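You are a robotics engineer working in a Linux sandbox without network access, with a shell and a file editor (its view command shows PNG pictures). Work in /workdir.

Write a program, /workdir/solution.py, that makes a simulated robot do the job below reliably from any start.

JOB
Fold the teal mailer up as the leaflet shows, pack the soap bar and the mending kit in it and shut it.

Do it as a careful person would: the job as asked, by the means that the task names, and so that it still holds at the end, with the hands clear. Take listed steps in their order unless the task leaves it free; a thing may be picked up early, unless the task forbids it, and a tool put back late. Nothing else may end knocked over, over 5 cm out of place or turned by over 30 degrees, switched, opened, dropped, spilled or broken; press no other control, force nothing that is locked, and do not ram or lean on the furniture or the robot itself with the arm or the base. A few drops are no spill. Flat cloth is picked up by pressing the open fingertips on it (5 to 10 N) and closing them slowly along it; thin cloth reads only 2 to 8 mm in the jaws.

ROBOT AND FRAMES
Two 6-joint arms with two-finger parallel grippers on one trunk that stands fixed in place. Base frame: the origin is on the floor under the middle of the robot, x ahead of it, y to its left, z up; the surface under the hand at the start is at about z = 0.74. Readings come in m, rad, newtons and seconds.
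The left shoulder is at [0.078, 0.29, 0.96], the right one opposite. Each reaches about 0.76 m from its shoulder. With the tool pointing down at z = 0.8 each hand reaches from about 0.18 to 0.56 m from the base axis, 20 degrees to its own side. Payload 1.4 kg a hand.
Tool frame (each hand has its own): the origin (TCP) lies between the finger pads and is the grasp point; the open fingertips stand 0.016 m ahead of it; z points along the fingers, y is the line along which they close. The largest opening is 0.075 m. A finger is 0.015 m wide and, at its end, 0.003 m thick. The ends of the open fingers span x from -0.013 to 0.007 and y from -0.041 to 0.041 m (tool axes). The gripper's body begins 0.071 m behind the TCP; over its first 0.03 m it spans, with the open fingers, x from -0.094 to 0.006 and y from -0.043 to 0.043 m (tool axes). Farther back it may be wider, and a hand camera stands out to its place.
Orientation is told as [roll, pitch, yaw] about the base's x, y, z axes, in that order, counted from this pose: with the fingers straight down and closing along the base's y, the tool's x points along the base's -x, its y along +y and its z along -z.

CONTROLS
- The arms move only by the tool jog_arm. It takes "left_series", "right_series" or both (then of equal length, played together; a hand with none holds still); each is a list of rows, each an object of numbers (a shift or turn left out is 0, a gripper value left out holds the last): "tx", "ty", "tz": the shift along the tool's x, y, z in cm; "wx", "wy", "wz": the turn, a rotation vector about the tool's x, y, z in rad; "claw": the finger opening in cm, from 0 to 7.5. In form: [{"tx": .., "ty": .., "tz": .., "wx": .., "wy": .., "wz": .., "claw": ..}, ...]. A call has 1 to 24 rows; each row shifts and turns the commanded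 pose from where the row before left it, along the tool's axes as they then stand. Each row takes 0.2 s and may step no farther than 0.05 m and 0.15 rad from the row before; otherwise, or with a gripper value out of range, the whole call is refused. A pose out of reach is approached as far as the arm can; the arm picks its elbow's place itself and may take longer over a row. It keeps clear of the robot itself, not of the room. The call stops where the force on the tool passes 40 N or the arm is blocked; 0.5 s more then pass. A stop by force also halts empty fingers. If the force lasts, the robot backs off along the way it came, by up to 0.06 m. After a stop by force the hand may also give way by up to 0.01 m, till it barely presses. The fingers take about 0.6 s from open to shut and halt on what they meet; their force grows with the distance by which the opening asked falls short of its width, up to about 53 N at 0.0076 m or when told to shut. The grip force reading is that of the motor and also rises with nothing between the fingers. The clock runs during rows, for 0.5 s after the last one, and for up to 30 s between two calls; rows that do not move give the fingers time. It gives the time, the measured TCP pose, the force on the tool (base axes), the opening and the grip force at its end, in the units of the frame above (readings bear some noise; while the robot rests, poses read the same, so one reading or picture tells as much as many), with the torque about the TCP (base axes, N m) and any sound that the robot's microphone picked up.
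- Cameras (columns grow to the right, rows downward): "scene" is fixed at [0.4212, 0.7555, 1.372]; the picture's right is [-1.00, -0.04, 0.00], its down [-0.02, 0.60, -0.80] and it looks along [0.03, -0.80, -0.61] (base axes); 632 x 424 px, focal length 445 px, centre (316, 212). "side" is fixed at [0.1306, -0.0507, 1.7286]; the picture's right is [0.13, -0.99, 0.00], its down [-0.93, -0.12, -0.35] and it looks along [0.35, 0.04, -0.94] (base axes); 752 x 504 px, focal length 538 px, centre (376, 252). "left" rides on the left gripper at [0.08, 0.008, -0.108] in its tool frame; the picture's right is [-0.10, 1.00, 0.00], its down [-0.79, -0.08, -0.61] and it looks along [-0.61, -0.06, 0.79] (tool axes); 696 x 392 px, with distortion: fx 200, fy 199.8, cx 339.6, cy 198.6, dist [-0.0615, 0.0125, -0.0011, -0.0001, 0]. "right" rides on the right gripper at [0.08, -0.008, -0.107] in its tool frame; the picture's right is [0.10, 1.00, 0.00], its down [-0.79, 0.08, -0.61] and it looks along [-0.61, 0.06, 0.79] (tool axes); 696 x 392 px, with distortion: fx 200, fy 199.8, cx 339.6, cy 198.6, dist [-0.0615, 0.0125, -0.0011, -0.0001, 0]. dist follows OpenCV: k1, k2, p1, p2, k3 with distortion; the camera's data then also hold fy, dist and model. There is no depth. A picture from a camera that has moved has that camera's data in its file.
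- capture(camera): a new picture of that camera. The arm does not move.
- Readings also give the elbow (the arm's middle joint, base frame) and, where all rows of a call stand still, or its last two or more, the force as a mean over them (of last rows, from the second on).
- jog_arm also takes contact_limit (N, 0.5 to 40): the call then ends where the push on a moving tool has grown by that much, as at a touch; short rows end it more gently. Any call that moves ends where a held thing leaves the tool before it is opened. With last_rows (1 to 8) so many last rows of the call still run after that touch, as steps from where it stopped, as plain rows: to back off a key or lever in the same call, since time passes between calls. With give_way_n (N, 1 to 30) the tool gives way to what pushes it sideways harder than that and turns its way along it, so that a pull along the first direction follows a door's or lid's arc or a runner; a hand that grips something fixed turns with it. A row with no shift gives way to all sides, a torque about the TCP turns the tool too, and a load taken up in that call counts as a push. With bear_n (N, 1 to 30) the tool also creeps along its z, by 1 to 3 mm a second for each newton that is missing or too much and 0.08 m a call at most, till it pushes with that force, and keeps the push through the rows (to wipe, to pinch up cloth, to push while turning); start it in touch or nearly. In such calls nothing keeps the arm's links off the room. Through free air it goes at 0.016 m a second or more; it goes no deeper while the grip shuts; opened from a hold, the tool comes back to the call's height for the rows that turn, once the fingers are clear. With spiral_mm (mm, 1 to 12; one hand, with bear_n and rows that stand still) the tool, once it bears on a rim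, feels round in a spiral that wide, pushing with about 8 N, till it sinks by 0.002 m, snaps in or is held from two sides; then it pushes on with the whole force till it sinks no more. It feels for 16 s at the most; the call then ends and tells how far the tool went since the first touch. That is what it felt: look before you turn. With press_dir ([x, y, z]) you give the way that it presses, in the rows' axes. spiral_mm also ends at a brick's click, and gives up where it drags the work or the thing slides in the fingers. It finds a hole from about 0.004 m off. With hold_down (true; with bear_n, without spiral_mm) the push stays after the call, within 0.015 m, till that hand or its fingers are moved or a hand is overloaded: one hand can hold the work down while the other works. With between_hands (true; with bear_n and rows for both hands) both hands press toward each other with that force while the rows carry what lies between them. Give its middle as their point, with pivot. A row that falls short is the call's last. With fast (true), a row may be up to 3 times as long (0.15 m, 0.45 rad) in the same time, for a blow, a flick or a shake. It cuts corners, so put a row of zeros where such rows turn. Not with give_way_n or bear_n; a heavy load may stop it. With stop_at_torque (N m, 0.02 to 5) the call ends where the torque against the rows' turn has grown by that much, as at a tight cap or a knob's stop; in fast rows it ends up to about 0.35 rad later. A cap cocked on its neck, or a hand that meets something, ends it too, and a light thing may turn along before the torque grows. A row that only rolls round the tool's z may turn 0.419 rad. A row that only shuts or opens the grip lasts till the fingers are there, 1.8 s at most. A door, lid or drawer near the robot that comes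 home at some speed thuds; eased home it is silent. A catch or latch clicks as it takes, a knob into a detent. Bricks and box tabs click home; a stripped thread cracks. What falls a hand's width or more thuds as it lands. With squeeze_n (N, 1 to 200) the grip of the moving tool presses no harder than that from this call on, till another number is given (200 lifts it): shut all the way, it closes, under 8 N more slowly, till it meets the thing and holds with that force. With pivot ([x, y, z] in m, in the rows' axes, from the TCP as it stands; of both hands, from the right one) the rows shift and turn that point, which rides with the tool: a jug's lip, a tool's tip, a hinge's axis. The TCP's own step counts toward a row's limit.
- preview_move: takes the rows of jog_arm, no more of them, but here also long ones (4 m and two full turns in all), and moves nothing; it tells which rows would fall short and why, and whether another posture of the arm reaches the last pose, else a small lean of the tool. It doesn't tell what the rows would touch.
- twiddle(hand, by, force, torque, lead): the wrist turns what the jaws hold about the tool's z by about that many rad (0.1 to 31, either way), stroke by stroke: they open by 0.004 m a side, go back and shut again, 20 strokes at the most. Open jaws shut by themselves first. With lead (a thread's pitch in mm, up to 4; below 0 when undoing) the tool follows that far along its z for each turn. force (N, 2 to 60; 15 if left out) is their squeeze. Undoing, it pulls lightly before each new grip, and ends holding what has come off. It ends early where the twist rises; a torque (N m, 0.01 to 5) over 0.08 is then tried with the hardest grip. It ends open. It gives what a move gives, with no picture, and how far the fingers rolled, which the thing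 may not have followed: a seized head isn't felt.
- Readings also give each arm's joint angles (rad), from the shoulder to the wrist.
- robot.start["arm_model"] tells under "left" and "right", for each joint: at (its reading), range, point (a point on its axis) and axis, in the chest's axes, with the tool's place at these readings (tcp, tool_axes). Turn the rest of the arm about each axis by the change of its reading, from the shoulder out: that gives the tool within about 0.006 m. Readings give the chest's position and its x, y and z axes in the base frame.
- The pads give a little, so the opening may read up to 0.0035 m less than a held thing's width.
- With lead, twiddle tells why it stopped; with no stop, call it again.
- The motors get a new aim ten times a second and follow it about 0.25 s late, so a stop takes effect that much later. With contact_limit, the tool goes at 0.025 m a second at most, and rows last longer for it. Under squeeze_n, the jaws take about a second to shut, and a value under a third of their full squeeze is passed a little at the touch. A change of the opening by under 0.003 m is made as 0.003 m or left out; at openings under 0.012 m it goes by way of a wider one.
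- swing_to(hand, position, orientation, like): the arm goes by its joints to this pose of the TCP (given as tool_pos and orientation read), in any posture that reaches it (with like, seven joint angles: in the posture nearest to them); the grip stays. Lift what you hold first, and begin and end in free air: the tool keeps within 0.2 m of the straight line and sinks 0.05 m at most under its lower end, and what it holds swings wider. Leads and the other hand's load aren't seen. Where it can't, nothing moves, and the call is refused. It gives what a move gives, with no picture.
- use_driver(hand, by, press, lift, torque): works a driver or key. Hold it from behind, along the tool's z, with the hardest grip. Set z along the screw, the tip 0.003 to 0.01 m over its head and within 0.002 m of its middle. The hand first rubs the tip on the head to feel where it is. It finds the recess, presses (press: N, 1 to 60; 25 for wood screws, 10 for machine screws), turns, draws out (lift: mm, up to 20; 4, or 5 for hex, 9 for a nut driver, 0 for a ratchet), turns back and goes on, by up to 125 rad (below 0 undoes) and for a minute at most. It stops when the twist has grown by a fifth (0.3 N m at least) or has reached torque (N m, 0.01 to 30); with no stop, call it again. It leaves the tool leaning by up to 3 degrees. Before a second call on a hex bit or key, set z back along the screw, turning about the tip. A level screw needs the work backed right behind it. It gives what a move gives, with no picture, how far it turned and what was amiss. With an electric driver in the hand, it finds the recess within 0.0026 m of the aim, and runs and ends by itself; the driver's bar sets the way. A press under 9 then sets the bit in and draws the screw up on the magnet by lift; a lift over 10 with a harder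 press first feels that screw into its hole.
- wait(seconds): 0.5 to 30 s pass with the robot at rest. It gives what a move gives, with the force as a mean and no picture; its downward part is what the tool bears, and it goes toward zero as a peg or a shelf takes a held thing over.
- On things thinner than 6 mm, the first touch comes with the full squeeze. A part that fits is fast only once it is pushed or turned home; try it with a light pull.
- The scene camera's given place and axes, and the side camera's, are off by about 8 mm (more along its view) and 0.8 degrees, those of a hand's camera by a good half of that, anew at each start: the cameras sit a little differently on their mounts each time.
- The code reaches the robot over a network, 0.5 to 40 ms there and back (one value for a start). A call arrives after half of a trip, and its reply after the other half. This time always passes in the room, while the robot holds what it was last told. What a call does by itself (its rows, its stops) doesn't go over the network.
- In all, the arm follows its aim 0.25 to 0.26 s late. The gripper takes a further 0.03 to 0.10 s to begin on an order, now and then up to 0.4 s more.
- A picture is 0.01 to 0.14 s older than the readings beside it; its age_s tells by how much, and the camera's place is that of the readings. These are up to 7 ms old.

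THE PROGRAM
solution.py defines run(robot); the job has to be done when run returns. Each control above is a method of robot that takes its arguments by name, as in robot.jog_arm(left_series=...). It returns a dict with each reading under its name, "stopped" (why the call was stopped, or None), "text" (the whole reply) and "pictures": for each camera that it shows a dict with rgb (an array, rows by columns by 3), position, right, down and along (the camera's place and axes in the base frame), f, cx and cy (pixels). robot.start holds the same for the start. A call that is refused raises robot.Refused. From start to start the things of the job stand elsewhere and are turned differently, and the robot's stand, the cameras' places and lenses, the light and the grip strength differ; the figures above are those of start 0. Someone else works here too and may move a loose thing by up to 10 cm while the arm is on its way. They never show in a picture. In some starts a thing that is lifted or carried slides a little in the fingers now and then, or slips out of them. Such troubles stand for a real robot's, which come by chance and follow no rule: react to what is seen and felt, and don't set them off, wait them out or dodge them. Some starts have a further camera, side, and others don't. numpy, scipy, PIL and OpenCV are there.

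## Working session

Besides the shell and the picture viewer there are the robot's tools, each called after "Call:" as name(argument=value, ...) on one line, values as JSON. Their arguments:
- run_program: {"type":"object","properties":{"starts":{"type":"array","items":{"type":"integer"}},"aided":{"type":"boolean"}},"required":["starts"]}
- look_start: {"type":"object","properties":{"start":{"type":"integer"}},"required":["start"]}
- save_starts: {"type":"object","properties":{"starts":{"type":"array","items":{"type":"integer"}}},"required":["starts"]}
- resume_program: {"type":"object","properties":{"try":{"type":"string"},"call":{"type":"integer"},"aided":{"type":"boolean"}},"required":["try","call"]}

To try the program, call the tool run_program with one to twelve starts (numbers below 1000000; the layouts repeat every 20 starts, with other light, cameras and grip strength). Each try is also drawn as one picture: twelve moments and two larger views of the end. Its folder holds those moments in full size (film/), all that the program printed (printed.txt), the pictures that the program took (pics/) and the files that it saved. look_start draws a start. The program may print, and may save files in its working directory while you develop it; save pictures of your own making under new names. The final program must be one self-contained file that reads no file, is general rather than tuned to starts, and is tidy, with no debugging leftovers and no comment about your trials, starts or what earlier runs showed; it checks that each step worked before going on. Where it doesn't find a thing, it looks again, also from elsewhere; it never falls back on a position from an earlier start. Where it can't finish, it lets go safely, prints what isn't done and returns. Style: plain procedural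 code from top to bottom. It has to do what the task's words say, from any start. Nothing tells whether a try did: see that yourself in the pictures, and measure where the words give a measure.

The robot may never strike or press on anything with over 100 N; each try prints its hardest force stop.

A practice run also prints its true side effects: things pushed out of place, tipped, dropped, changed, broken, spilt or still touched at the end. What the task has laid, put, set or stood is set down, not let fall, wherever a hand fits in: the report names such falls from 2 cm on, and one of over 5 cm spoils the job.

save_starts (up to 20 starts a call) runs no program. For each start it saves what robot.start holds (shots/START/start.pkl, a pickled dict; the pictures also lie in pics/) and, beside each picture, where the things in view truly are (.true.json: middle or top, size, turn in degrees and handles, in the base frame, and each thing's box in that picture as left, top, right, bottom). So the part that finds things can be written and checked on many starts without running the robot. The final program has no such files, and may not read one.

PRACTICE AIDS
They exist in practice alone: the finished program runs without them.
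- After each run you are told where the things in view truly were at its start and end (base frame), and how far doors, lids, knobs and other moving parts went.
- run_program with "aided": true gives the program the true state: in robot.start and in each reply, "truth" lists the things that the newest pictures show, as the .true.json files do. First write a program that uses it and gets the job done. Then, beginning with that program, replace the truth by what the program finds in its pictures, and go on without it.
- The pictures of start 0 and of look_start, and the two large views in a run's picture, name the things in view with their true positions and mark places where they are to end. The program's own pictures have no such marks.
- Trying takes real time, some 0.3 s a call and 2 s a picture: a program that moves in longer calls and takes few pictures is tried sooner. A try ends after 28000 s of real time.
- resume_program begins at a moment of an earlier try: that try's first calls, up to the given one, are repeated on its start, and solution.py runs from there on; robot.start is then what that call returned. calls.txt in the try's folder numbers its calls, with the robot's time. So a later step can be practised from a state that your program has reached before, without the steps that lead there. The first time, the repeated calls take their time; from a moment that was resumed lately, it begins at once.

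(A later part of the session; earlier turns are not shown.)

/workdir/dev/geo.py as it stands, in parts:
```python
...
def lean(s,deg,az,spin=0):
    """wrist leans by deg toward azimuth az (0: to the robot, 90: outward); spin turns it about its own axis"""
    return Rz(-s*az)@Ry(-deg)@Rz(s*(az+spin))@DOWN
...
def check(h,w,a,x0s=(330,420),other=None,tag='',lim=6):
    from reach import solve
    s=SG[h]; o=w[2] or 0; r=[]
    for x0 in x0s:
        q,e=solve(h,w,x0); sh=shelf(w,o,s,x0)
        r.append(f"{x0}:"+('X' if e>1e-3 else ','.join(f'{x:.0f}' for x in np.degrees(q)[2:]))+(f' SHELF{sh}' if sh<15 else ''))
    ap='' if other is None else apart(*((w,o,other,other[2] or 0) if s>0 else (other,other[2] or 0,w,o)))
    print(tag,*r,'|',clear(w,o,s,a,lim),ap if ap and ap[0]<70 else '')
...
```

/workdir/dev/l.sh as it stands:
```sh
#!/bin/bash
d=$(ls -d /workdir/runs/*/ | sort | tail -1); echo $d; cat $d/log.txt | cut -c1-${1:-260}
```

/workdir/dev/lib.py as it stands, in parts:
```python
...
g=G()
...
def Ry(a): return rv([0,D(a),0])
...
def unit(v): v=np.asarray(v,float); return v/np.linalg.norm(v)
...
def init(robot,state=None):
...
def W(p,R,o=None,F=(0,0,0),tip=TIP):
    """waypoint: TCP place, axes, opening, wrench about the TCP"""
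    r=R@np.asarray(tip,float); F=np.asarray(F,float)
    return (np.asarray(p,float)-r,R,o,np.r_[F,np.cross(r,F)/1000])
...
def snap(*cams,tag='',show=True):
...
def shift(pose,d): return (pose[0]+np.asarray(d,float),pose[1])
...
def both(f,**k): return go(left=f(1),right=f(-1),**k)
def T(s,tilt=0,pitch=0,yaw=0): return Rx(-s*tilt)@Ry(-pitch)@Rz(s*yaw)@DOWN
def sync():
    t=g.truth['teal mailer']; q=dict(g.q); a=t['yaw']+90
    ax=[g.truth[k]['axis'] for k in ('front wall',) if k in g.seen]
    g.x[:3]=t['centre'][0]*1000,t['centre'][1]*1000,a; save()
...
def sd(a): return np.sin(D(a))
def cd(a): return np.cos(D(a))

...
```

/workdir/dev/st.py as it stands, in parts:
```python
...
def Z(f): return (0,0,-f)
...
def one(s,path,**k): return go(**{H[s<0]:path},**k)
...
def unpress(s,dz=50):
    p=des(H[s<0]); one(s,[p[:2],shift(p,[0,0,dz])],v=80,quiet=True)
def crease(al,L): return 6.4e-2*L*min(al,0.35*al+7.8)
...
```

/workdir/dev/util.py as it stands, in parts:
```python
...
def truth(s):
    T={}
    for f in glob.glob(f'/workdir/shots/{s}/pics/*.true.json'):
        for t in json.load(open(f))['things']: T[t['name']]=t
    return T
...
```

Call:
resume_program(try="064_start0", call=169, aided=true)

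```text
start 0: the program ran to its end; ended at 311 s after 10 calls; force stops 0; side effects: none; picture: runs/065_start0/film.png
truly, at the start (base frame, m): teal mailer middle [0.369, -0.019, 0.741], turned -100.0 degrees; soap bar middle [0.449, 0.33, 0.749], turned 41.0 degrees; teal mailer inside top [0.373, -0.02, 0.743], turned -100.0 degrees; mending kit middle [0.491, -0.334, 0.749], turned -180.0 degrees; teal mailer right outer wall middle [0.347, -0.137, 0.741], turned to -0.0 degrees (shut 90.0, open 0.0); teal mailer right front ear middle [0.266, -0.111, 0.741], turned to -0.0 degrees (shut 90.0, open 0.0); teal mailer right wall top middle [0.341, -0.171, 0.741], turned to 0.0 degrees (shut 90.0, open 0.0); teal mailer right inner wall middle [0.335, -0.205, 0.741], turned to 0.0 degrees (shut 90.0, open 0.0); teal mailer left front ear middle [0.306, 0.103, 0.741], turned to -0.0 degrees (shut 90.0, open 0.0); teal mailer right back ear middle [0.432, -0.141, 0.741], turned to 0.0 degrees (shut 90.0, open 0.0); teal mailer front wall middle [0.285, -0.004, 0.741], turned to 0.0 degrees (shut 90.0, open 0.0); teal mailer left wall top middle [0.397, 0.133, 0.741], turned to 0.0 degrees (shut 90.0, open 0.0); teal mailer left outer wall middle [0.391, 0.099, 0.741], turned to -0.0 degrees (shut 90.0, open 0.0); teal mailer left inner wall middle [0.403, 0.167, 0.741], turned to 0.0 degrees (shut 90.0, open 0.0); teal mailer back wall middle [0.453, -0.035, 0.741], turned to -0.0 degrees (shut 90.0, open 0.0); teal mailer right lid wing middle [0.518, -0.148, 0.741], turned to 0.0 degrees (shut 90.0, open 0.0)
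truly, at the end (base frame, m): teal mailer middle [0.441, -0.005, 0.741], turned -93.0 degrees; soap bar middle [0.448, 0.328, 0.749], turned 41.0 degrees; teal mailer inside top [0.445, -0.005, 0.743], turned -93.0 degrees; mending kit middle [0.491, -0.334, 0.749], turned -180.0 degrees; teal mailer left wall top middle [0.447, 0.08, 0.805], turned to 80.7 degrees (shut 90.0, open 0.0); teal mailer right wall top middle [0.436, -0.09, 0.805], turned to 81.7 degrees (shut 90.0, open 0.0); teal mailer left lid wing middle [0.516, 0.09, 0.856], turned to 14.9 degrees (shut 90.0, open 0.0); teal mailer right lid wing middle [0.51, -0.109, 0.853], turned to -1.3 degrees (shut 90.0, open 0.0); teal mailer left inner wall middle [0.446, 0.077, 0.775], turned to 98.5 degrees (shut 90.0, open 0.0); teal mailer left outer wall middle [0.447, 0.084, 0.773], turned to 89.6 degrees (shut 90.0, open 0.0); teal mailer right inner wall middle [0.437, -0.086, 0.775], turned to 97.6 degrees (shut 90.0, open 0.0); teal mailer right outer wall middle [0.436, -0.093, 0.773], turned to 89.6 degrees (shut 90.0, open 0.0); teal mailer left front ear middle [0.416, 0.082, 0.772], turned to 89.5 degrees (shut 90.0, open 0.0); teal mailer right front ear middle [0.406, -0.088, 0.772], turned to 89.5 degrees (shut 90.0, open 0.0); teal mailer lid middle [0.516, -0.009, 0.853], turned to -21.5 degrees (shut 90.0, open 0.0); teal mailer back wall middle [0.496, -0.008, 0.773], turned to 89.4 degrees (shut 90.0, open 0.0)
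truly, parts that move: teal mailer right outer wall turns from 90 (shut) to 0 (open) degrees: -0 at the start, -0 to 89.6 on the way, 89.6 at the end; teal mailer right front ear turns from 90 (shut) to 0 (open) degrees: -0 at the start, -0 to 89.5 on the way, 89.5 at the end; teal mailer right wall top turns from 90 (shut) to 0 (open) degrees: 0 at the start, 0 to 81.7 on the way, 81.7 at the end; teal mailer right inner wall turns from 90 (shut) to 0 (open) degrees: 0 at the start, 0 to 97.7 on the way, 97.6 at the end; teal mailer left front ear turns from 90 (shut) to 0 (open) degrees: -0 at the start, -0 to 90 on the way, 89.5 at the end; teal mailer right back ear turns from 90 (shut) to 0 (open) degrees: 0 at the start, 0 to 89.5 on the way, 89.5 at the end; teal mailer front wall turns from 90 (shut) to 0 (open) degrees: 0 at the start, 0 to 89.4 on the way, 89.4 at the end; teal mailer left wall top turns from 90 (shut) to 0 (open) degrees: 0 at the start, 0 to 99.3 on the way, 80.7 at the end
```

```bash
cd /workdir; dev/l.sh 230
```

```text
/workdir/runs/065_start0/
#171 touch L-1,87,66 e-1,1,0 F0,0,-4 o49.7 R-2,-88,64 e-2,-2,-2 F0,0,-4 o49.5 | Lo=90 Lt=81 Li=99 Lfe=90 Lbe=90 Lw=15 Ro=90 Rt=82 Ri=98 Rfe=90 Rbe=90 Rw=-1 F~89 B~89 B+lid~68 | b 1,0,1 y-1 t0 heard: click, click
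#173 snap scene left  F=89 Lo=90 Lt=81 Li=99 Lfe=90 Lbe=90 Lw=15 Ro=90 Rt=82 Ri=98 Rfe=90 Rw=-1 B~89 B+lid~68 | b 1,0,1 y-1 t0
#174 f8 L-1,87,66 e-1,1,0 F0,0,-7 o49.7 R-2,-88,63 e-2,-2,-3 F0,0,-7 o49.2 | F=89 Lo=90 Lt=81 Li=99 Lfe=90 Lbe=90 Lw=15 Ro=90 Rt=82 Ri=98 Rfe=90 Rw=-1 B~89 B+lid~68 | b 1,0,1 y-1 t0
#175 f14 L-2,88,65 e-2,2,-1 F0,0,-13 o49.7 R-2,-89,62 e-2,-3,-4 F0,0,-12 o49.5 | F=89 Lo=90 Lt=81 Li=99 Lfe=90 Lbe=90 Lw=15 Ro=90 Rt=82 Ri=98 Rfe=90 Rw=-1 B~89 B+lid~68 | b 1,0,1 y-1 t0
#176 f20 L-3,88,63 e-3,3,-3 F0,0,-19 o49.7 R-4,-91,60 e-4,-5,-6 F0,0,-18 o49.5 | F=89 Lo=90 Lt=81 Li=99 Lfe=90 Lbe=90 Lw=15 Ro=90 Rt=82 Ri=98 Rfe=90 Rw=-1 B~89 B+lid~68 | b 1,0,1 y-1 t0
#177 f26 L-6,90,58 e-6,4,-8 F-1,1,-23 o49.7 R-7,-92,55 e-7,-6,-11 F-1,-1,-22 o49.5 | F=89 Lo=90 Lt=81 Li=99 Lfe=90 Lbe=90 Lw=15 Ro=90 Rt=82 Ri=98 Rfe=90 Rw=-1 B~89 B+lid~68 | b 1,0,1 y-1 t0
#178 up L-1,87,100 e-1,1,1 F0,0,0 o49.7 R1,-87,100 e1,-1,1 F0,1,0 o49.5 | lid=-22 Lo=90 Lt=81 Li=98 Lfe=90 Lbe=90 Lw=15 Ro=90 Rt=82 Ri=98 Rfe=90 Rw=-1 F~89 B~89 B+lid~68 | b 0,-1,1 y0 t0
#179 snap scene  lid=-22 Lo=90 Lt=81 Li=98 Lfe=90 Lbe=90 Lw=15 Ro=90 Rt=82 Ri=98 Rfe=90 Rw=-1 F~89 B~89 B+lid~68 | b 0,-1,1 y0 t0
```

View /workdir/v/m0.png

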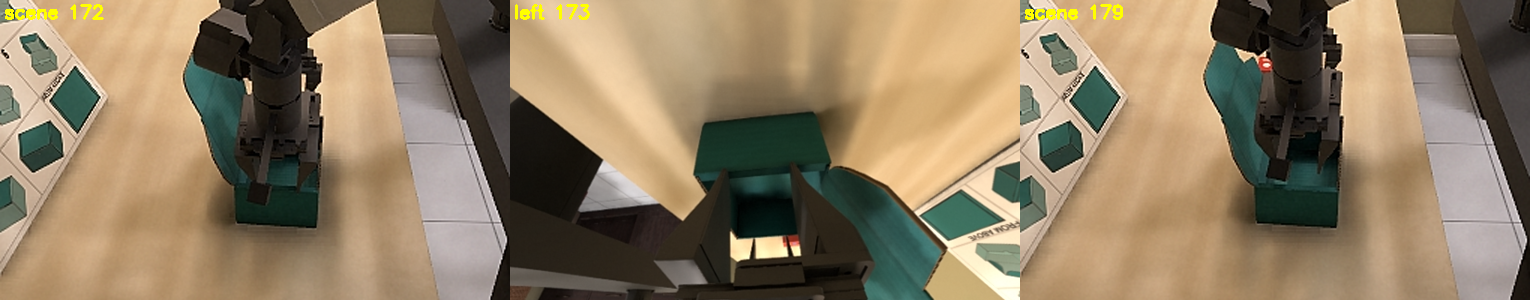

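```bash
cd /workdir; cat dev/reach.py; cat > dev/r8.py <<'E'
from st import *
init(None,('065_start0',179))
print(g.truth['soap bar'],g.truth['mending kit'],g.x[:3])
A=dict(F=89,B=89,lid=-21,Lo=90,Lt=81,Li=99,Ro=90,Rt=81,Ri=99,Lfe=90,Lbe=90,Rfe=90,Rbe=90,Lw=15)
for p in(18,22,26): check('left',W([4,30,7],T(1,0,p),58),A,(380,440),tag=f'place{p}',lim=15)
def lidf(la): return np.array([54,0,64.5]),np.array([-sd(la),0,cd(la)]),np.array([-cd(la),0,-sd(la)])
for az in(0,30,45,60):
  for sp in(-90,90):
    print('oblique',az,sp)
    for la,ta in((-21,0),(-5,0),(-5,45),(-5,90),(-5,105)):
        o,e,n=lidf(la); _,e2,n2=lidf(la+ta)
        R=Ry(-(la+ta))@lean(1,az,90,sp)
        check('left',W(o+105*e+25*e2+[0,40,0],R,3),dict(A,lid=la,tuck=ta),(380,440),tag=f'  {la},{ta}',lim=-1.6)
E
cd dev; python r8.py
```

```text
import sys; sys.path.insert(0,'/workdir/dev')
from lib import *
from util import start
st=start(0); AR={h:arm(st,h) for h in H}
def solve(h,pose,x0,q=None,y0=0):
    p=(pose[0]+[x0,y0,740])/1000
    return ik(AR[h],p,pose[1],q,it=60)
if __name__=='__main__':
    np.set_printoptions(precision=3)
    A=AR['left']; print(A['rng'].T); print(A['at']); print(A['pt']); print(A['ax']); print(A['p'])
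    np.set_printoptions(precision=0)
    print('min pitch for the left tip at (x,y), z=5/60/130; tilt 0 | tilt 25 | tilt 55')
    for y in (0,40,80,120,200):
        row=[]
        for x in (280,350,420,480,540,600):
            c=[]
            for t in (0,25,55):
                d=[]
                for z in (5,60,130):
                    ok=[p for p in range(-40,91,5) if solve('left',P([x,y,z],T(1,t,p)),0)[1]<0.001][:1] if 0 else None
                    for p in range(-40,91,10):
                        if solve('left',P([x,y,z],T(1,t,p)),0)[1]<0.001: break
                    d.append(str(p))
                c.append('/'.join(d))
            row.append(f'x{x}: '+' | '.join(c))
        print('y',y); print('  '+'\n  '.join(row))
{'name': 'soap bar', 'centre': [0.448, 0.328, 0.749], 'size': [0.085, 0.05, 0.019], 'yaw': 41.0, 'tilt': 0, 'foot_top_z': [0.74, 0.759]} {'name': 'mending kit', 'centre': [0.491, -0.334, 0.749], 'size': [0.078, 0.048, 0.018], 'yaw': -180.0, 'tilt': 0, 'foot_top_z': [0.74, 0.758]} [441.  -4.  -3.]
place18 380:100,25,102,40 440:84,32,101,35 | f/base 2, f/Lbe 14, f/Lfe 14, f/Li 11, g/B 15, g/lid 3, g/Lbe 14, g/Lfe 11, g/Lw 3, g/Lo 12, g/Lt 6, g/Li 6, body/lid 6, body/Lw 6 
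place22 380:105,20,105,40 440:90,25,103,35 | f/base 2, f/Lbe 14, f/Lfe 14, f/Li 11, g/lid 11, g/Lbe 14, g/Lfe 10, g/Lw 9, g/Lo 11, g/Lt 5, g/Li 5, body/lid 12, body/Lw 11, body/Lo 15, body/Lt 14, body/Li 15 
place26 380:109,15,108,41 440:95,19,106,35 | f/base 2, f/Lbe 15, f/Lfe 14, f/Lt 14, f/Li 11, g/Lbe 15, g/Lfe 9, g/Lo 11, g/Lt 5, g/Li 5, body/Lo 14, body/Lt 11, body/Li 12 
oblique 0 -90
  -21,0 380:X 440:X | f/tuck -4, g/tuck -4 
  -5,0 380:X 440:X | f/tuck -4, g/tuck -4 
  -5,45 380:99,32,120,-47 440:87,32,117,-53 | f/tuck -3, g/tuck -3 
  -5,90 380:133,-70,149,-81 440:125,-67,142,-84 |  
  -5,105 380:X 440:X |  
oblique 0 90
  -21,0 380:X 440:X | f/tuck -4, g/tuck -4 
  -5,0 380:X 440:X | f/tuck -4, g/tuck -4 
  -5,45 380:X 440:106,22,112,118 | f/tuck -3, g/tuck -3 
  -5,90 380:151,-85,140,96 440:141,-79,132,95 |  
  -5,105 380:X 440:X |  
oblique 30 -90
  -21,0 380:X 440:X | f/tuck -4, g/tuck -4 
  -5,0 380:60,70,61,-59 440:X | f/tuck -4, g/tuck -4 
  -5,45 380:124,2,88,-61 440:112,5,84,-65 | f/tuck -3, g/tuck -3 
  -5,90 380:X 440:142,-83,101,-87 |  
  -5,105 380:X 440:X |  
oblique 30 90
  -21,0 380:X 440:X | f/tuck -4, g/tuck -4 
  -5,0 380:80,62,60,111 440:53,74,60,108 | f/tuck -4, g/tuck -4 
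  -5,45 380:132,-5,77,109 440:118,-1,75,107 | f/tuck -3, g/tuck -3 
  -5,90 380:X 440:143,-85,85,92 |  
  -5,105 380:X 440:X |  
oblique 45 -90
  -21,0 380:X 440:X | f/tuck -4, g/tuck -4 
  -5,0 380:77,55,47,-59 440:48,69,47,-63 | f/tuck -4, g/tuck -4 
  -5,45 380:132,-9,69,-64 440:119,-6,65,-68 | f/tuck -3, g/tuck -3 
  -5,90 380:X 440:145,-87,77,-87 |  
  -5,105 380:X 440:X |  
oblique 45 90
  -21,0 380:60,77,42,107 440:X | f/tuck -4, g/tuck -4 
  -5,0 380:92,48,46,110 440:68,59,45,108 | f/tuck -4, g/tuck -4 
  -5,45 380:133,-16,58,106 440:118,-10,56,104 | f/tuck -3, g/tuck -3 
  -5,90 380:X 440:137,-82,62,92 |  
  -5,105 380:X 440:X |  
oblique 60 -90
  -21,0 380:55,68,28,-59 440:X | f/tuck -4, g/tuck -4 
  -5,0 380:91,38,33,-57 440:67,50,32,-61 | f/tuck -4, g/tuck -4 
  -5,45 380:136,-21,48,-66 440:122,-16,45,-68 | f/tuck -3, g/tuck -3 
  -5,90 380:X 440:142,-86,53,-88 |  
  -5,105 380:X 440:X |  
oblique 60 90
  -21,0 380:77,58,28,111 440:X | f/tuck -4, g/tuck -4 
  -5,0 380:101,32,31,113 440:80,43,31,110 | f/tuck -4, g/tuck -4 
  -5,45 380:131,-27,40,106 440:115,-18,38,104 | f/tuck -3, g/tuck -3 
  -5,90 380:142,-87,45,92 440:127,-77,42,92 |  
  -5,105 380:X 440:X |  
```

```bash
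cd /workdir; cat >> dev/st.py <<'E'
BOX=dict(F=89,B=89,lid=-21,Lo=90,Lt=81,Li=99,Ro=90,Rt=81,Ri=99,Lfe=90,Lbe=90,Rfe=90,Rbe=90)
def lidf(la): return np.array([54,0,64.5]),np.array([-sd(la),0,cd(la)]),np.array([-cd(la),0,-sd(la)])
def wingpose(s,b,la=-15,r=40,o=0,k=0.5,az=70,a=62,off=3,ho=None):
    O,e,n=lidf(la); out=np.array([0,s,0]); d=cd(b)*out+sd(b)*n; m=-sd(b)*out+cd(b)*n
    return W(O+a*e+77*out+r*d-off*m,Ry(-(la if ho is None else ho))@lean(s,az,90,-90),o,k*crease(max(b,0),95)/r*m,(0,-s*o/2,16))
def tuckpose(s,la,ta,o=0,az=55,r=28,v=40,F=(0,0,0),back=0):
    O,e,n=lidf(la); e2=lidf(la+ta)[1]; R=Ry(-(la+ta))@lean(s,az,90,-90)
    return W(O+105*e+r*e2+[0,s*v,0]-back*R[:,2],R,o,F)
def closepose(s,la,ta,o=0,p=20,r=42,v=20,F=(0,0,0)):
    O,e,n=lidf(la); _,e2,n2=lidf(la+ta)
    return W(O+105*e+r*e2-2*n2+[0,s*v,0],lean(s,p,0,-90),o,F,(0,-s*o/2,16))
E
cat > dev/r8.py <<'E'
from st import *
init(None,('065_start0',179))
for az,dg,u in((90,25,0),(60,25,-20),(45,25,-15),(30,25,-10),(45,30,-10)):
    check('left',W([u,30,22],lean(1,dg,az,-90),0),dict(BOX,Lw=93,lid=-12),(380,420),wingpose(-1,130,o=50),tag=f'hold{az},{dg},{u}',lim=15)
for az in(60,70,80):
  for b,o,la in((-10,0,-21),(30,0,-12),(70,30,-12),(100,55,-15),(140,45,-18),(172,6,-18)):
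    w=wingpose(1,b,la,o=o,az=az,r=40 if b<150 else 32); check('left',w,dict(BOX,Lw=b,lid=la),(380,420),tag=f'w{az} {b}',lim=6)
for la,ta,o in((-15,0,40),(-5,45,3),(-10,90,3),(0,45,40)): check('left',tuckpose(1,la,ta,o),dict(BOX,Lw=93,Rw=93,lid=la,tuck=ta),(380,410),tag=f't {la},{ta}',lim=10)
for la,ta,o,p in((-15,45,0,0),(-15,45,0,10),(-15,45,0,20),(0,58,0,15),(30,60,0,15),(50,65,60,15),(58,110,40,25)): check('left',closepose(1,la,ta,o,p),dict(BOX,Lw=93,Rw=93,lid=la,tuck=ta),(380,410),tag=f'c {la},{ta},{p}',lim=10)
E
cd dev; python r8.py
```

```text
hold90,25,0 380:105,23,70,-51 420:94,29,69,-54 | f/base 12, g/Lw 5, body/lid 14, body/Lw -9, wrist/Lw 2, stick/Lw 9 (32, 'body/f1')
hold60,25,-20 380:120,7,83,-45 420:111,11,81,-49 | f/base 12, f/F 13, g/F 9, body/Lw 12 (42, 'body/f1')
hold45,25,-15 380:120,5,90,-44 420:112,9,89,-48 | f/base 11, f/F 14, g/F 9 (44, 'body/f1')
hold30,25,-10 380:117,7,98,-43 420:110,10,96,-47 | f/base 12, g/F 10 (43, 'body/f1')
hold45,30,-10 380:125,-3,90,-45 420:117,0,88,-48 | f/base 10, g/F 8 (48, 'body/f1')
w60 -10 380:69,70,28,-78 420:45,82,28,-79 | f/Lw -3, g/Lw 6 
w60 30 380:94,50,29,-75 420:79,58,29,-77 | f/Lw -3 
w60 70 380:97,44,29,-69 420:82,52,29,-71 | f/Lw -3 
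w60 100 380:90,45,29,-65 420:74,54,29,-67 | f/Lw -1 
w60 140 380:83,45,29,-59 420:66,55,29,-61 | f/Lw 1 
w60 172 380:83,45,29,-58 420:65,55,29,-61 | f/lid -5, f/tuck 5, f/Lw -4, g/lid -6, g/tuck -7, g/Lw -6 
w70 -10 380:75,65,19,-80 420:55,75,19,-80 | f/Lw -3 
w70 30 380:98,45,20,-77 420:84,52,20,-78 | f/Lw -3 
w70 70 380:102,35,20,-68 420:88,43,20,-70 | f/Lw -2 
w70 100 380:98,32,20,-61 420:83,41,20,-63 | f/Lw -0 
w70 140 380:94,28,20,-52 420:78,38,20,-55 | f/Lw 1 
w70 172 380:94,27,20,-51 420:78,37,20,-54 | f/lid -5, f/Lw -4, g/lid -6, g/tuck -6, g/Lw -6 
w80 -10 380:81,59,10,-81 420:62,69,10,-82 | f/Lw -3 
w80 30 380:103,38,10,-77 420:89,46,10,-78 | f/Lw -3 
w80 70 380:110,18,10,-60 420:96,27,10,-63 | f/Lw -1 
w80 100 380:109,6,11,-46 420:95,16,11,-49 | f/Lw 0 
w80 140 380:107,-6,12,-32 420:93,5,12,-35 | f/Lw 1 
w80 172 380:107,-7,13,-31 420:93,4,12,-34 | f/lid -5, f/Lw -4, g/lid -6, g/tuck 3, g/Lw -6 
t -15,0 380:63,64,34,-60 410:45,73,34,-62 |  
t -5,45 380:135,-17,55,-66 410:128,-15,53,-67 | f/tuck -3, g/tuck -3 
t -10,90 380:155,-87,66,-84 410:149,-82,63,-85 | f/tuck -1, g/tuck -1, f/Lw 9, g/Lw 9 
t 0,45 380:141,-24,58,-67 410:135,-23,56,-68 |  
c -15,45,0 380:X 410:X | f/tuck -3 
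c -15,45,10 380:36,85,97,-48 410:X | f/tuck -4 
c -15,45,20 380:60,67,104,-46 410:49,71,103,-49 | f/tuck -3 
c 0,58,15 380:67,67,101,-43 410:58,71,101,-46 | f/tuck -2 
c 30,60,15 380:88,56,102,-37 410:82,58,102,-40 | f/tuck -1 
c 50,65,15 380:92,49,102,-37 410:86,51,102,-40 | f/lid 6, f/tuck -0 
c 58,110,25 380:103,32,111,-36 410:99,33,110,-40 | f/lid -3, f/tuck 2, g/lid 4, g/tuck 9 
```

```bash
cd /workdir; cat >> dev/st.py <<'E'
def slide(x0,y0=0,yaw=0,N=4):
    Q=lambda s,z,f=0:W([0,s*83,z],lean(s,20,90,-90),50,Z(f),(-3,0,16))
    both(lambda s:Q(s,90),quiet=True); both(lambda s:[Q(s,67),Q(s,67,N)],v=40,tag='touch')
    M=Rz(g.x[2]); d=M.T@[x0-g.x[0],y0-g.x[1],0]; a=yaw-g.x[2]
    def mv(s,z,f,t,mu=0):
        p=Q(s,z); R=Rz(a*t); return W(R@at(p)+d*t,R@p[1],50,np.array(Z(f))+unit(d)*f*mu)
    both(lambda s:[mv(s,67,N,t,0.5) for t in(0,1)],v=40,tag='slide'); both(lambda s:[mv(s,67,0,1),mv(s,110,0,1)],v=60,quiet=True)
    snap('scene',show=False); sync(); log(g.x[:3])
def pack(s):
    t=g.truth['soap bar' if s>0 else 'mending kit']; c=Rz(g.x[2]).T@(np.array(t['centre'])*1000-[g.x[0],g.x[1],740]); w=t['size'][1]*1000
    a=(t['yaw']-g.x[2]+90)%180-90; R=Rz(a)@T(s,0,22); p=np.array([c[0],c[1],4])
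    one(s,[W([0,s*170,140],T(s,0,22),75),W(p+[0,0,90],R,75),W(p+[0,0,30],R,75)],quiet=True)
    one(s,W(p,R,75),v=50,tag='down'); one(s,W(p,R,0),hold=2,tag='grip',squeeze_n=30)
    R2=T(s,0,22); q=np.array([4,s*30,7])
    one(s,[W(p+[0,0,100],R,0),W(q+[-5,0,100],R2,0),W(q+[0,0,30],R2,0)],tag='carry'); snap('scene')
    one(s,[W(q,R2,0),W(q,R2,0,Z(2))],v=40,tag='set'); one(s,W(q,R2,w+8),hold=2,tag='open',squeeze_n=200)
    one(s,[W(q+[0,0,30],R2,w+8),W(q+[-20,0,100],R2,w+8),W([-20,s*170,140],R2,w+8)],quiet=True)
def wing(s):
    Q=lambda *a,**k:wingpose(s,*a,**k); p=Q(-20,-21,k=0)
    one(s,[shift(p,[-20,s*90,20])+(0,),shift(p,[0,s*50,0])+(0,),p],quiet=True)
    one(s,[Q(10,-18),Q(30,-14),Q(50,-12,o=20),Q(70,-12,o=45),Q(90,-14,o=56)],v=50,w=0.3,tag='w90'); snap('scene')
    one(s,[Q(110,-16,o=56),Q(130,-18,o=50),Q(145,-18,o=42,k=0.3)],v=50,w=0.3,tag='w145')
    p=Q(172,-18,o=6,r=33,k=0,off=0); one(s,p[:2]+(30,),v=30,tag='w'); one(s,p[:2]+(0,),hold=3,tag='pinch'); snap('scene')
    one(s,[Q(145,-18,o=42,k=0.2),Q(130,-18,o=50,k=0.2),Q(110,-18,o=56,k=0.1),Q(85,-18,o=56,k=0)],v=30,tag='ease')
    p=des(H[s<0]); one(s,[shift(p,[0,s*60,10]),W([-20,s*170,140],T(s,20,22),0)],quiet=True)
def itemhold(s):
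    R=lean(s,25,45,-90); one(s,[W([-15,s*60,110],R,0),W([-12,s*30,80],R,0),W([-12,s*30,35],R,0)],quiet=True)
    one(s,[W([-12,s*30,22],R,0),W([-12,s*30,22],R,0,Z(18))],v=40,w=0.3,tag='hold')
def itemfree(s): unpress(s,80); one(s,W([-20,s*170,140],T(s,20,22),0),quiet=True)
E
cat > solution.py <<'E'
import sys; sys.path.insert(0,'/workdir/dev')
from st import *
def run(robot):
    init(robot,('065_start0',179)); sync(); slide(400); both(lambda s:W([0,s*170,140],T(s,0,22),75),quiet=True); pack(1); pack(-1); snap('side'); sync()
    itemhold(-1); wing(1); itemfree(-1); itemhold(1); wing(-1); itemfree(1); snap('scene','side')
E
```

```text
(no output)
```

Call:
resume_program(try="065_start0", call=179, aided=true)

```text
start 0: the program ran to its end; ended at 358 s after 25 calls; force stops 0; side effects: mailer is still touched; mailer front is still touched; care kit is still touched; picture: runs/066_start0/film.png
truly, at the start (base frame, m): teal mailer middle [0.369, -0.019, 0.741], turned -100.0 degrees; soap bar middle [0.449, 0.33, 0.749], turned 41.0 degrees; teal mailer inside top [0.373, -0.02, 0.743], turned -100.0 degrees; mending kit middle [0.491, -0.334, 0.749], turned -180.0 degrees; teal mailer right outer wall middle [0.347, -0.137, 0.741], turned to -0.0 degrees (shut 90.0, open 0.0); teal mailer right front ear middle [0.266, -0.111, 0.741], turned to -0.0 degrees (shut 90.0, open 0.0); teal mailer right wall top middle [0.341, -0.171, 0.741], turned to 0.0 degrees (shut 90.0, open 0.0); teal mailer right inner wall middle [0.335, -0.205, 0.741], turned to 0.0 degrees (shut 90.0, open 0.0); teal mailer left front ear middle [0.306, 0.103, 0.741], turned to -0.0 degrees (shut 90.0, open 0.0); teal mailer right back ear middle [0.432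, -0.141, 0.741], turned to 0.0 degrees (shut 90.0, open 0.0); teal mailer front wall middle [0.285, -0.004, 0.741], turned to 0.0 degrees (shut 90.0, open 0.0); teal mailer left wall top middle [0.397, 0.133, 0.741], turned to 0.0 degrees (shut 90.0, open 0.0); teal mailer left outer wall middle [0.391, 0.099, 0.741], turned to -0.0 degrees (shut 90.0, open 0.0); teal mailer left inner wall middle [0.403, 0.167, 0.741], turned to 0.0 degrees (shut 90.0, open 0.0); teal mailer back wall middle [0.453, -0.035, 0.741], turned to -0.0 degrees (shut 90.0, open 0.0); teal mailer right lid wing middle [0.518, -0.148, 0.741], turned to 0.0 degrees (shut 90.0, open 0.0)
truly, at the end (base frame, m): teal mailer middle [0.396, 0.038, 0.746], turned -90.0 degrees; soap bar middle [0.399, 0.07, 0.757], turned 7.0 degrees; teal mailer inside top [0.4, 0.038, 0.748], turned -90.0 degrees; mending kit middle [0.402, -0.032, 0.772], turned -179.0 degrees; teal mailer right inner wall middle [0.394, -0.043, 0.777], turned to 86.6 degrees (shut 90.0, open 0.0); teal mailer right outer wall middle [0.394, -0.051, 0.777], turned to 89.5 degrees (shut 90.0, open 0.0); teal mailer front wall middle [0.339, 0.038, 0.772], turned to 87.6 degrees (shut 90.0, open 0.0); teal mailer right wall top middle [0.392, -0.047, 0.808], turned to 92.8 degrees (shut 90.0, open 0.0); teal mailer right back ear middle [0.424, -0.047, 0.778], turned to 89.5 degrees (shut 90.0, open 0.0); teal mailer left lid wing middle [0.453, 0.137, 0.866], turned to 16.2 degrees (shut 90.0, open 0.0); teal mailer back wall middle [0.448, 0.038, 0.782], turned to 89.8 degrees (shut 90.0, open 0.0); teal mailer left wall top middle [0.391, 0.123, 0.809], turned to 81.0 degrees (shut 90.0, open 0.0); teal mailer left outer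 wall middle [0.394, 0.126, 0.777], turned to 89.6 degrees (shut 90.0, open 0.0); teal mailer left inner wall middle [0.394, 0.119, 0.779], turned to 98.2 degrees (shut 90.0, open 0.0); teal mailer left front ear middle [0.362, 0.123, 0.774], turned to 89.5 degrees (shut 90.0, open 0.0); teal mailer left back ear middle [0.424, 0.123, 0.778], turned to 89.5 degrees (shut 90.0, open 0.0)
truly, parts that move: teal mailer right outer wall turns from 90 (shut) to 0 (open) degrees: -0 at the start, -0 to 90.4 on the way, 89.5 at the end; teal mailer right front ear turns from 90 (shut) to 0 (open) degrees: -0 at the start, -0 to 90.1 on the way, 89.5 at the end; teal mailer right wall top turns from 90 (shut) to 0 (open) degrees: 0 at the start, 0 to 93.9 on the way, 92.8 at the end; teal mailer right inner wall turns from 90 (shut) to 0 (open) degrees: 0 at the start, 0 to 97.7 on the way, 86.6 at the end; teal mailer left front ear turns from 90 (shut) to 0 (open) degrees: -0 at the start, -0 to 89.5 on the way, 89.5 at the end; teal mailer right back ear turns from 90 (shut) to 0 (open) degrees: 0 at the start, 0 to 90.1 on the way, 89.5 at the end; teal mailer front wall turns from 90 (shut) to 0 (open) degrees: 0 at the start, 0 to 89.4 on the way, 87.6 at the end; teal mailer left wall top turns from 90 (shut) to 0 (open) degrees: 0 at the start, 0 to 81 on the way, 81 at the end
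```

```bash
cd /workdir; dev/l.sh 230 | sed -E 's/ [LR](o|t|i|fe|be)=[0-9]+//g'
```

```text
/workdir/runs/066_start0/
#181 touch L-1,88,66 e-1,2,0 F0,0,-4 o49.7 R-1,-89,64 e-1,-3,-2 F0,0,-3 o49.5 | Lw=15 Rw=-1 F~89 B~89 B+lid~68 | b 0,0,1 y0 t0
#182 slide L-47,89,66 e-2,1,0 F-2,0,-4 o49.5 R-39,-85,65 e-3,-2,-1 F-2,0,-3 o49.7 | Lw=15 Rw=-1 F~89 B~89 B+lid~68 | b -40,2,1 y2 t0
[401.  -1.  -1.]
#187 down L38,329,2 e-3,0,-2 F0,0,1 o73.6 | F=89 B=89 lid=-22 Rw=-1 B+lid~68 | b 0,0,1 y0 t0
#188 grip L39,330,2 e-3,0,-2 F0,0,1 o49.7 | F=89 B=89 lid=-22 Rw=-1 B+lid~68 | b 0,0,1 y0 t0
#189 carry L0,33,32 e-5,3,-5 F0,0,2 o49.7 | F=89 B=89 lid=-21 Lw=16 Rw=-1 B+lid~68 | b 1,-9,1 y-2 t0
#190 snap scene  F=89 B=89 lid=-21 Lw=16 Rw=-1 B+lid~68 | b 1,-9,1 y-2 t0
#191 set L1,31,7 e-3,1,0 F0,0,-2 o49.7 | F=89 B=89 Rw=-1 B+lid~68 | b -2,-3,1 y-5 t0
#192 open L2,30,7 e-2,0,0 F0,0,0 o57.5 | F=89 B=89 Rw=-1 B+lid~68 | b -4,2,1 y-7 t0
#195 down R93,-329,4 e-3,2,0 F0,0,0 o73.6 | F=89 B=89 lid=-22 Lw=16 Rw=-1 B+lid~68 | b -4,2,1 y-7 t0
#196 grip R94,-331,4 e-2,0,0 F0,0,0 o46.5 | F=89 B=89 lid=-22 Lw=16 Rw=-1 B+lid~68 | b -4,2,1 y-7 t0
#197 carry R2,-31,66 e-2,-1,29 F5,3,-13 o46.5 | F=89 B=90 lid=-20 Lw=16 Rw=1 B+lid~70 | b -4,40,1 y1 t0
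#198 snap scene  F=89 B=90 lid=-20 Lw=16 Rw=1 B+lid~70 | b -4,40,1 y1 t0
#199 set R1,-30,58 e-3,0,51 F9,5,-27 o46.7 | F=89 B=90 lid=-20 Lw=16 Rw=1 B+lid~70 | b -4,40,1 y1 t0
#200 open R-3,-37,5 e-7,-7,-2 F1,1,-1 o56.6 | F=89 B=90 Lw=16 Rw=1 B+lid~70 | b -4,40,1 y1 t0
#202 snap side  lid=-20 Lw=16 Rw=1 F~89 B~89 B+lid~70 | b -4,40,1 y1 t0
#204 hold R-27,-42,3 e-15,-12,-19 F-1,-1,-14 | F=88 B=90 Lw=16 B+lid~74 | b -2,-1,6 y0 t5
UNREACHABLE left 0 0.06955737745177484 [ -11.6   59.    56.8   87.4   26.  -101.4]
```

View /workdir/v/m0.png

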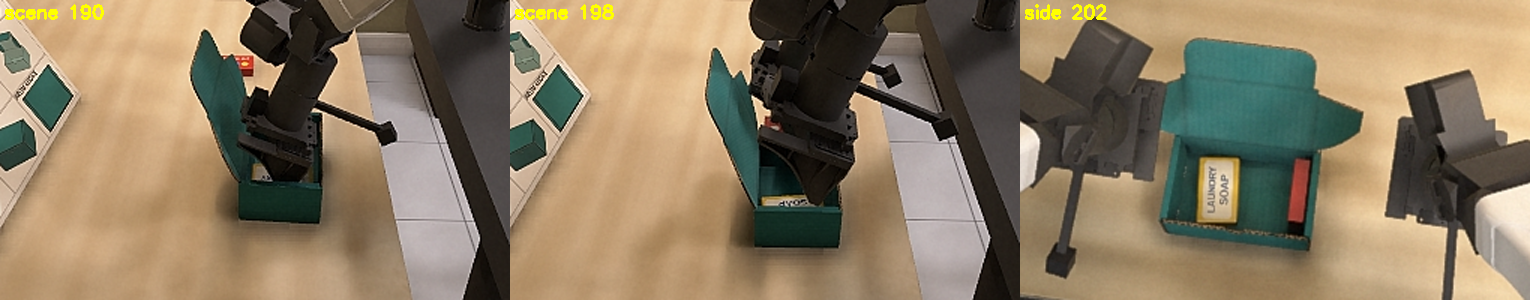

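```bash
cd /workdir; python - <<'E'
s=open('dev/st.py').read()
s=s.replace("one(s,[W(p+[0,0,100],R,0),W(q+[-5,0,100],R2,0),W(q+[0,0,30],R2,0)],tag='carry')","one(s,[W(p+[0,0,90],R,0),W([-30,s*220,100],R2,0),W(q+[-25,0,93],R2,0),W(q+[0,0,78],R2,0),W(q+[0,0,30],R2,0)],tag='carry')")
s=s.replace("one(s,[W([0,s*170,140],T(s,0,22),75),W(p+[0,0,90],R,75)","one(s,[W([-30,s*230,120],T(s,0,22),75),W(p+[0,0,90],R,75)")
s=s.replace("p=Q(-20,-21,k=0)","p=Q(-20,-21,k=0,ho=-5)").replace("shift(p,[-20,s*90,20])+(0,),shift(p,[0,s*50,0])+(0,)","shift(p,[-60,s*60,10])+(0,),shift(p,[0,s*40,0])+(0,)").replace("Q(10,-18),Q(30,-14)","Q(10,-18,ho=-8),Q(30,-14,ho=-10)")
open('dev/st.py','w').write(s)
E
cat > solution.py <<'E'
import sys; sys.path.insert(0,'/workdir/dev')
from st import *
def run(robot):
    init(robot,('066_start0',184)); sync(); both(lambda s:W([-30,s*170,140],T(s,0,22),75),quiet=True); pack(1); pack(-1); snap('side'); sync()
    itemhold(-1); wing(1); itemfree(-1); itemhold(1); wing(-1); itemfree(1); snap('scene','side')
E
```

```text
(no output)
```

Call:
resume_program(try="066_start0", call=184, aided=true)

```text
start 0: the program ran to its end; ended at 416 s after 46 calls; force stops 0; side effects: none; picture: runs/067_start0/film.png
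truly, at the start (base frame, m): teal mailer middle [0.369, -0.019, 0.741], turned -100.0 degrees; soap bar middle [0.449, 0.33, 0.749], turned 41.0 degrees; teal mailer inside top [0.373, -0.02, 0.743], turned -100.0 degrees; mending kit middle [0.491, -0.334, 0.749], turned -180.0 degrees; teal mailer right outer wall middle [0.347, -0.137, 0.741], turned to -0.0 degrees (shut 90.0, open 0.0); teal mailer right front ear middle [0.266, -0.111, 0.741], turned to -0.0 degrees (shut 90.0, open 0.0); teal mailer right wall top middle [0.341, -0.171, 0.741], turned to 0.0 degrees (shut 90.0, open 0.0); teal mailer right inner wall middle [0.335, -0.205, 0.741], turned to 0.0 degrees (shut 90.0, open 0.0); teal mailer left front ear middle [0.306, 0.103, 0.741], turned to -0.0 degrees (shut 90.0, open 0.0); teal mailer right back ear middle [0.432, -0.141, 0.741], turned to 0.0 degrees (shut 90.0, open 0.0); teal mailer front wall middle [0.285, -0.004, 0.741], turned to 0.0 degrees (shut 90.0, open 0.0); teal mailer left wall top middle [0.397, 0.133, 0.741], turned to 0.0 degrees (shut 90.0, open 0.0); teal mailer left outer wall middle [0.391, 0.099, 0.741], turned to -0.0 degrees (shut 90.0, open 0.0); teal mailer left inner wall middle [0.403, 0.167, 0.741], turned to 0.0 degrees (shut 90.0, open 0.0); teal mailer back wall middle [0.453, -0.035, 0.741], turned to -0.0 degrees (shut 90.0, open 0.0); teal mailer right lid wing middle [0.518, -0.148, 0.741], turned to 0.0 degrees (shut 90.0, open 0.0)
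truly, at the end (base frame, m): teal mailer middle [0.401, -0.002, 0.741], turned -90.0 degrees; soap bar middle [0.408, 0.027, 0.752], turned -1.0 degrees; teal mailer inside top [0.405, -0.002, 0.743], turned -90.0 degrees; mending kit middle [0.406, -0.035, 0.752], turned -179.0 degrees; teal mailer right lid wing middle [0.443, -0.101, 0.857], turned to 16.7 degrees (shut 90.0, open 0.0); teal mailer left lid wing middle [0.427, 0.074, 0.855], turned to 92.0 degrees (shut 90.0, open 0.0); teal mailer left wall top middle [0.401, 0.083, 0.805], turned to 81.1 degrees (shut 90.0, open 0.0); teal mailer right wall top middle [0.401, -0.087, 0.805], turned to 82.1 degrees (shut 90.0, open 0.0); teal mailer left outer wall middle [0.401, 0.087, 0.773], turned to 89.6 degrees (shut 90.0, open 0.0); teal mailer left inner wall middle [0.401, 0.08, 0.775], turned to 98.2 degrees (shut 90.0, open 0.0); teal mailer right outer wall middle [0.401, -0.09, 0.773], turned to 89.6 degrees (shut 90.0, open 0.0); teal mailer right front ear middle [0.37, -0.087, 0.772], turned to 89.5 degrees (shut 90.0, open 0.0); teal mailer right inner wall middle [0.401, -0.083, 0.774], turned to 97.2 degrees (shut 90.0, open 0.0); teal mailer tuck flap middle [0.444, -0.002, 0.937], turned to 0.7 degrees (shut 90.0, open 0.0); teal mailer lid middle [0.45, -0.002, 0.857], turned to 3.2 degrees (shut 90.0, open 0.0); teal mailer front wall middle [0.347, -0.002, 0.773], turned to 89.6 degrees (shut 90.0, open 0.0)
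truly, parts that move: teal mailer right outer wall turns from 90 (shut) to 0 (open) degrees: -0 at the start, -0 to 89.6 on the way, 89.6 at the end; teal mailer right front ear turns from 90 (shut) to 0 (open) degrees: -0 at the start, -0 to 89.5 on the way, 89.5 at the end; teal mailer right wall top turns from 90 (shut) to 0 (open) degrees: 0 at the start, 0 to 82.1 on the way, 82.1 at the end; teal mailer right inner wall turns from 90 (shut) to 0 (open) degrees: 0 at the start, 0 to 97.6 on the way, 97.2 at the end; teal mailer left front ear turns from 90 (shut) to 0 (open) degrees: -0 at the start, -0 to 89.5 on the way, 89.5 at the end; teal mailer right back ear turns from 90 (shut) to 0 (open) degrees: 0 at the start, 0 to 0 on the way, 0 at the end; teal mailer front wall turns from 90 (shut) to 0 (open) degrees: 0 at the start, 0 to 89.6 on the way, 89.6 at the end; teal mailer left wall top turns from 90 (shut) to 0 (open) degrees: 0 at the start, 0 to 81.1 on the way, 81.1 at the end
```

```bash
cd /workdir; dev/l.sh 230 | sed -E 's/ [LR](o|t|i|fe|be)=[0-9]+//g'
```

```text
/workdir/runs/067_start0/
#187 down L39,329,2 e-3,-1,-2 F0,0,0 o73.6 | F=89 B=89 lid=-22 Rw=-1 B+lid~68 | b 0,0,1 y0 t0
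#188 grip L38,331,2 e-3,1,-2 F0,0,1 o49.7 | F=89 B=89 lid=-22 Rw=-1 B+lid~68 | b 0,0,1 y0 t0
#189 carry L0,31,33 e-4,1,-4 F0,0,1 o49.7 | F=89 B=89 lid=-22 Lw=15 B+lid~68 | b 0,0,1 y0 t0
#190 snap scene  F=89 B=89 lid=-22 Lw=15 B+lid~68 | b 0,0,1 y0 t0
#191 set L3,28,11 e-1,-2,4 F1,0,-4 o49.7 | F=89 B=89 lid=-22 Lw=15 B+lid~68 | b 0,0,1 y0 t0
#192 open L2,29,7 e-2,-1,0 F0,0,0 o57.5 | F=89 B=89 lid=-22 Lw=15 B+lid~68 | b -0,1,1 y0 t0
#195 down R92,-330,4 e-4,2,0 F0,0,0 o73.4 | F=89 B=89 lid=-22 Lw=15 Rw=-1 B+lid~68 | b -0,1,1 y0 t0
#196 grip R92,-331,4 e-3,1,0 F0,0,0 o46.5 | F=89 B=89 lid=-22 Lw=15 Rw=-1 B+lid~68 | b -0,1,1 y0 t0
#197 carry R-1,-29,34 e-5,1,-3 F0,0,0 o46.5 | F=89 B=89 lid=-22 Rw=-1 B+lid~68 | b -0,1,1 y0 t0
#198 snap scene  F=89 B=89 lid=-22 Rw=-1 B+lid~68 | b -0,1,1 y0 t0
#199 set R-1,-30,5 e-5,0,-2 F0,0,-2 o46.5 | F=89 B=89 lid=-22 Lw=15 B+lid~68 | b -0,1,1 y0 t0
#200 open R1,-29,5 e-3,2,-2 F0,-1,0 o56.4 | F=89 B=89 lid=-22 Lw=15 B+lid~68 | b -1,-1,1 y1 t0
#202 snap side  F=89 lid=-22 Lw=15 Rw=-1 B+lid~68 | b -1,-1,1 y1 t0
#204 hold R-19,-36,17 e-7,-6,-5 F0,0,-19 | F=89 B=89 lid=-22 Lw=15 B+lid~68 | b 0,0,1 y0 t0
#206 w90 L56,76,128 e-1,-4,1 F0,-1,1 o55.7 | F=90 B=91 lid=-18 Lw=94 B+lid~73 | b 0,0,1 y0 t0
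#207 snap scene  F=90 B=91 lid=-18 Lw=94 B+lid~73 | b 0,0,1 y0 t0
#208 w145 L76,47,126 e7,1,1 F1,-1,-1 o41.9 | F=90 B=90 lid=-27 Lw=137 B+lid~63 | b 0,0,1 y0 t0
#209 w L74,47,125 e3,2,1 F0,-1,0 o29.9 | F=90 B=90 lid=-25 Lw=145 B+lid~64 | b 0,0,1 y0 t0
#210 pinch L73,46,126 e1,1,2 F0,-1,0 o6.2 | F=90 B=90 lid=-18 Lw=172 B+lid~72 | b 0,0,1 y0 t0
#211 snap scene  F=90 B=90 lid=-18 Lw=172 B+lid~72 | b 0,0,1 y0 t0
#212 ease L61,83,127 e-1,0,0 F0,0,0 o57.3 | F=90 B=90 lid=-21 Lw=92 B+lid~68 | b 0,0,1 y0 t0
#217 hold L-18,35,22 e-6,5,0 F2,-1,-23 | F=90 B=90 lid=-21 Lw=92 B+lid~69 | b 0,0,1 y0 t0
#219 w90 R65,-79,130 e8,1,2 F-2,2,0 o55.9 | F=90 B=91 lid=13 Lw=92 Rw=21 B+lid~104 | b 1,0,1 y0 t0
#220 snap scene  F=90 B=91 lid=13 Lw=92 Rw=21 B+lid~104 | b 1,0,1 y0 t0
#221 w145 R80,-44,126 e11,2,1 F0,0,0 o42.1 | F=90 B=91 lid=3 Lw=92 Rw=17 B+lid~94 | b 1,0,1 y0 t0
#222 w R76,-45,123 e4,0,-1 F-1,0,0 o30.1 | F=90 B=91 lid=3 Lw=92 Rw=17 B+lid~94 | b 1,0,1 y0 t0
#223 pinch R75,-45,123 e4,0,-1 F0,0,0 | F=90 B=91 lid=3 Lw=92 Rw=17 B+lid~94 | b 1,0,1 y0 t0
#224 snap scene  F=90 B=91 lid=3 Lw=92 Rw=17 B+lid~94 | b 1,0,1 y0 t0
#225 ease R67,-83,129 e4,0,2 F-1,0,0 o56.8 | F=90 B=91 lid=13 Lw=92 Rw=17 B+lid~104 | b 1,0,1 y0 t0
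#230 snap scene side  lid=3 Lw=92 Rw=17 F~89 B+lid~94 | b 1,0,1 y0 t0
```

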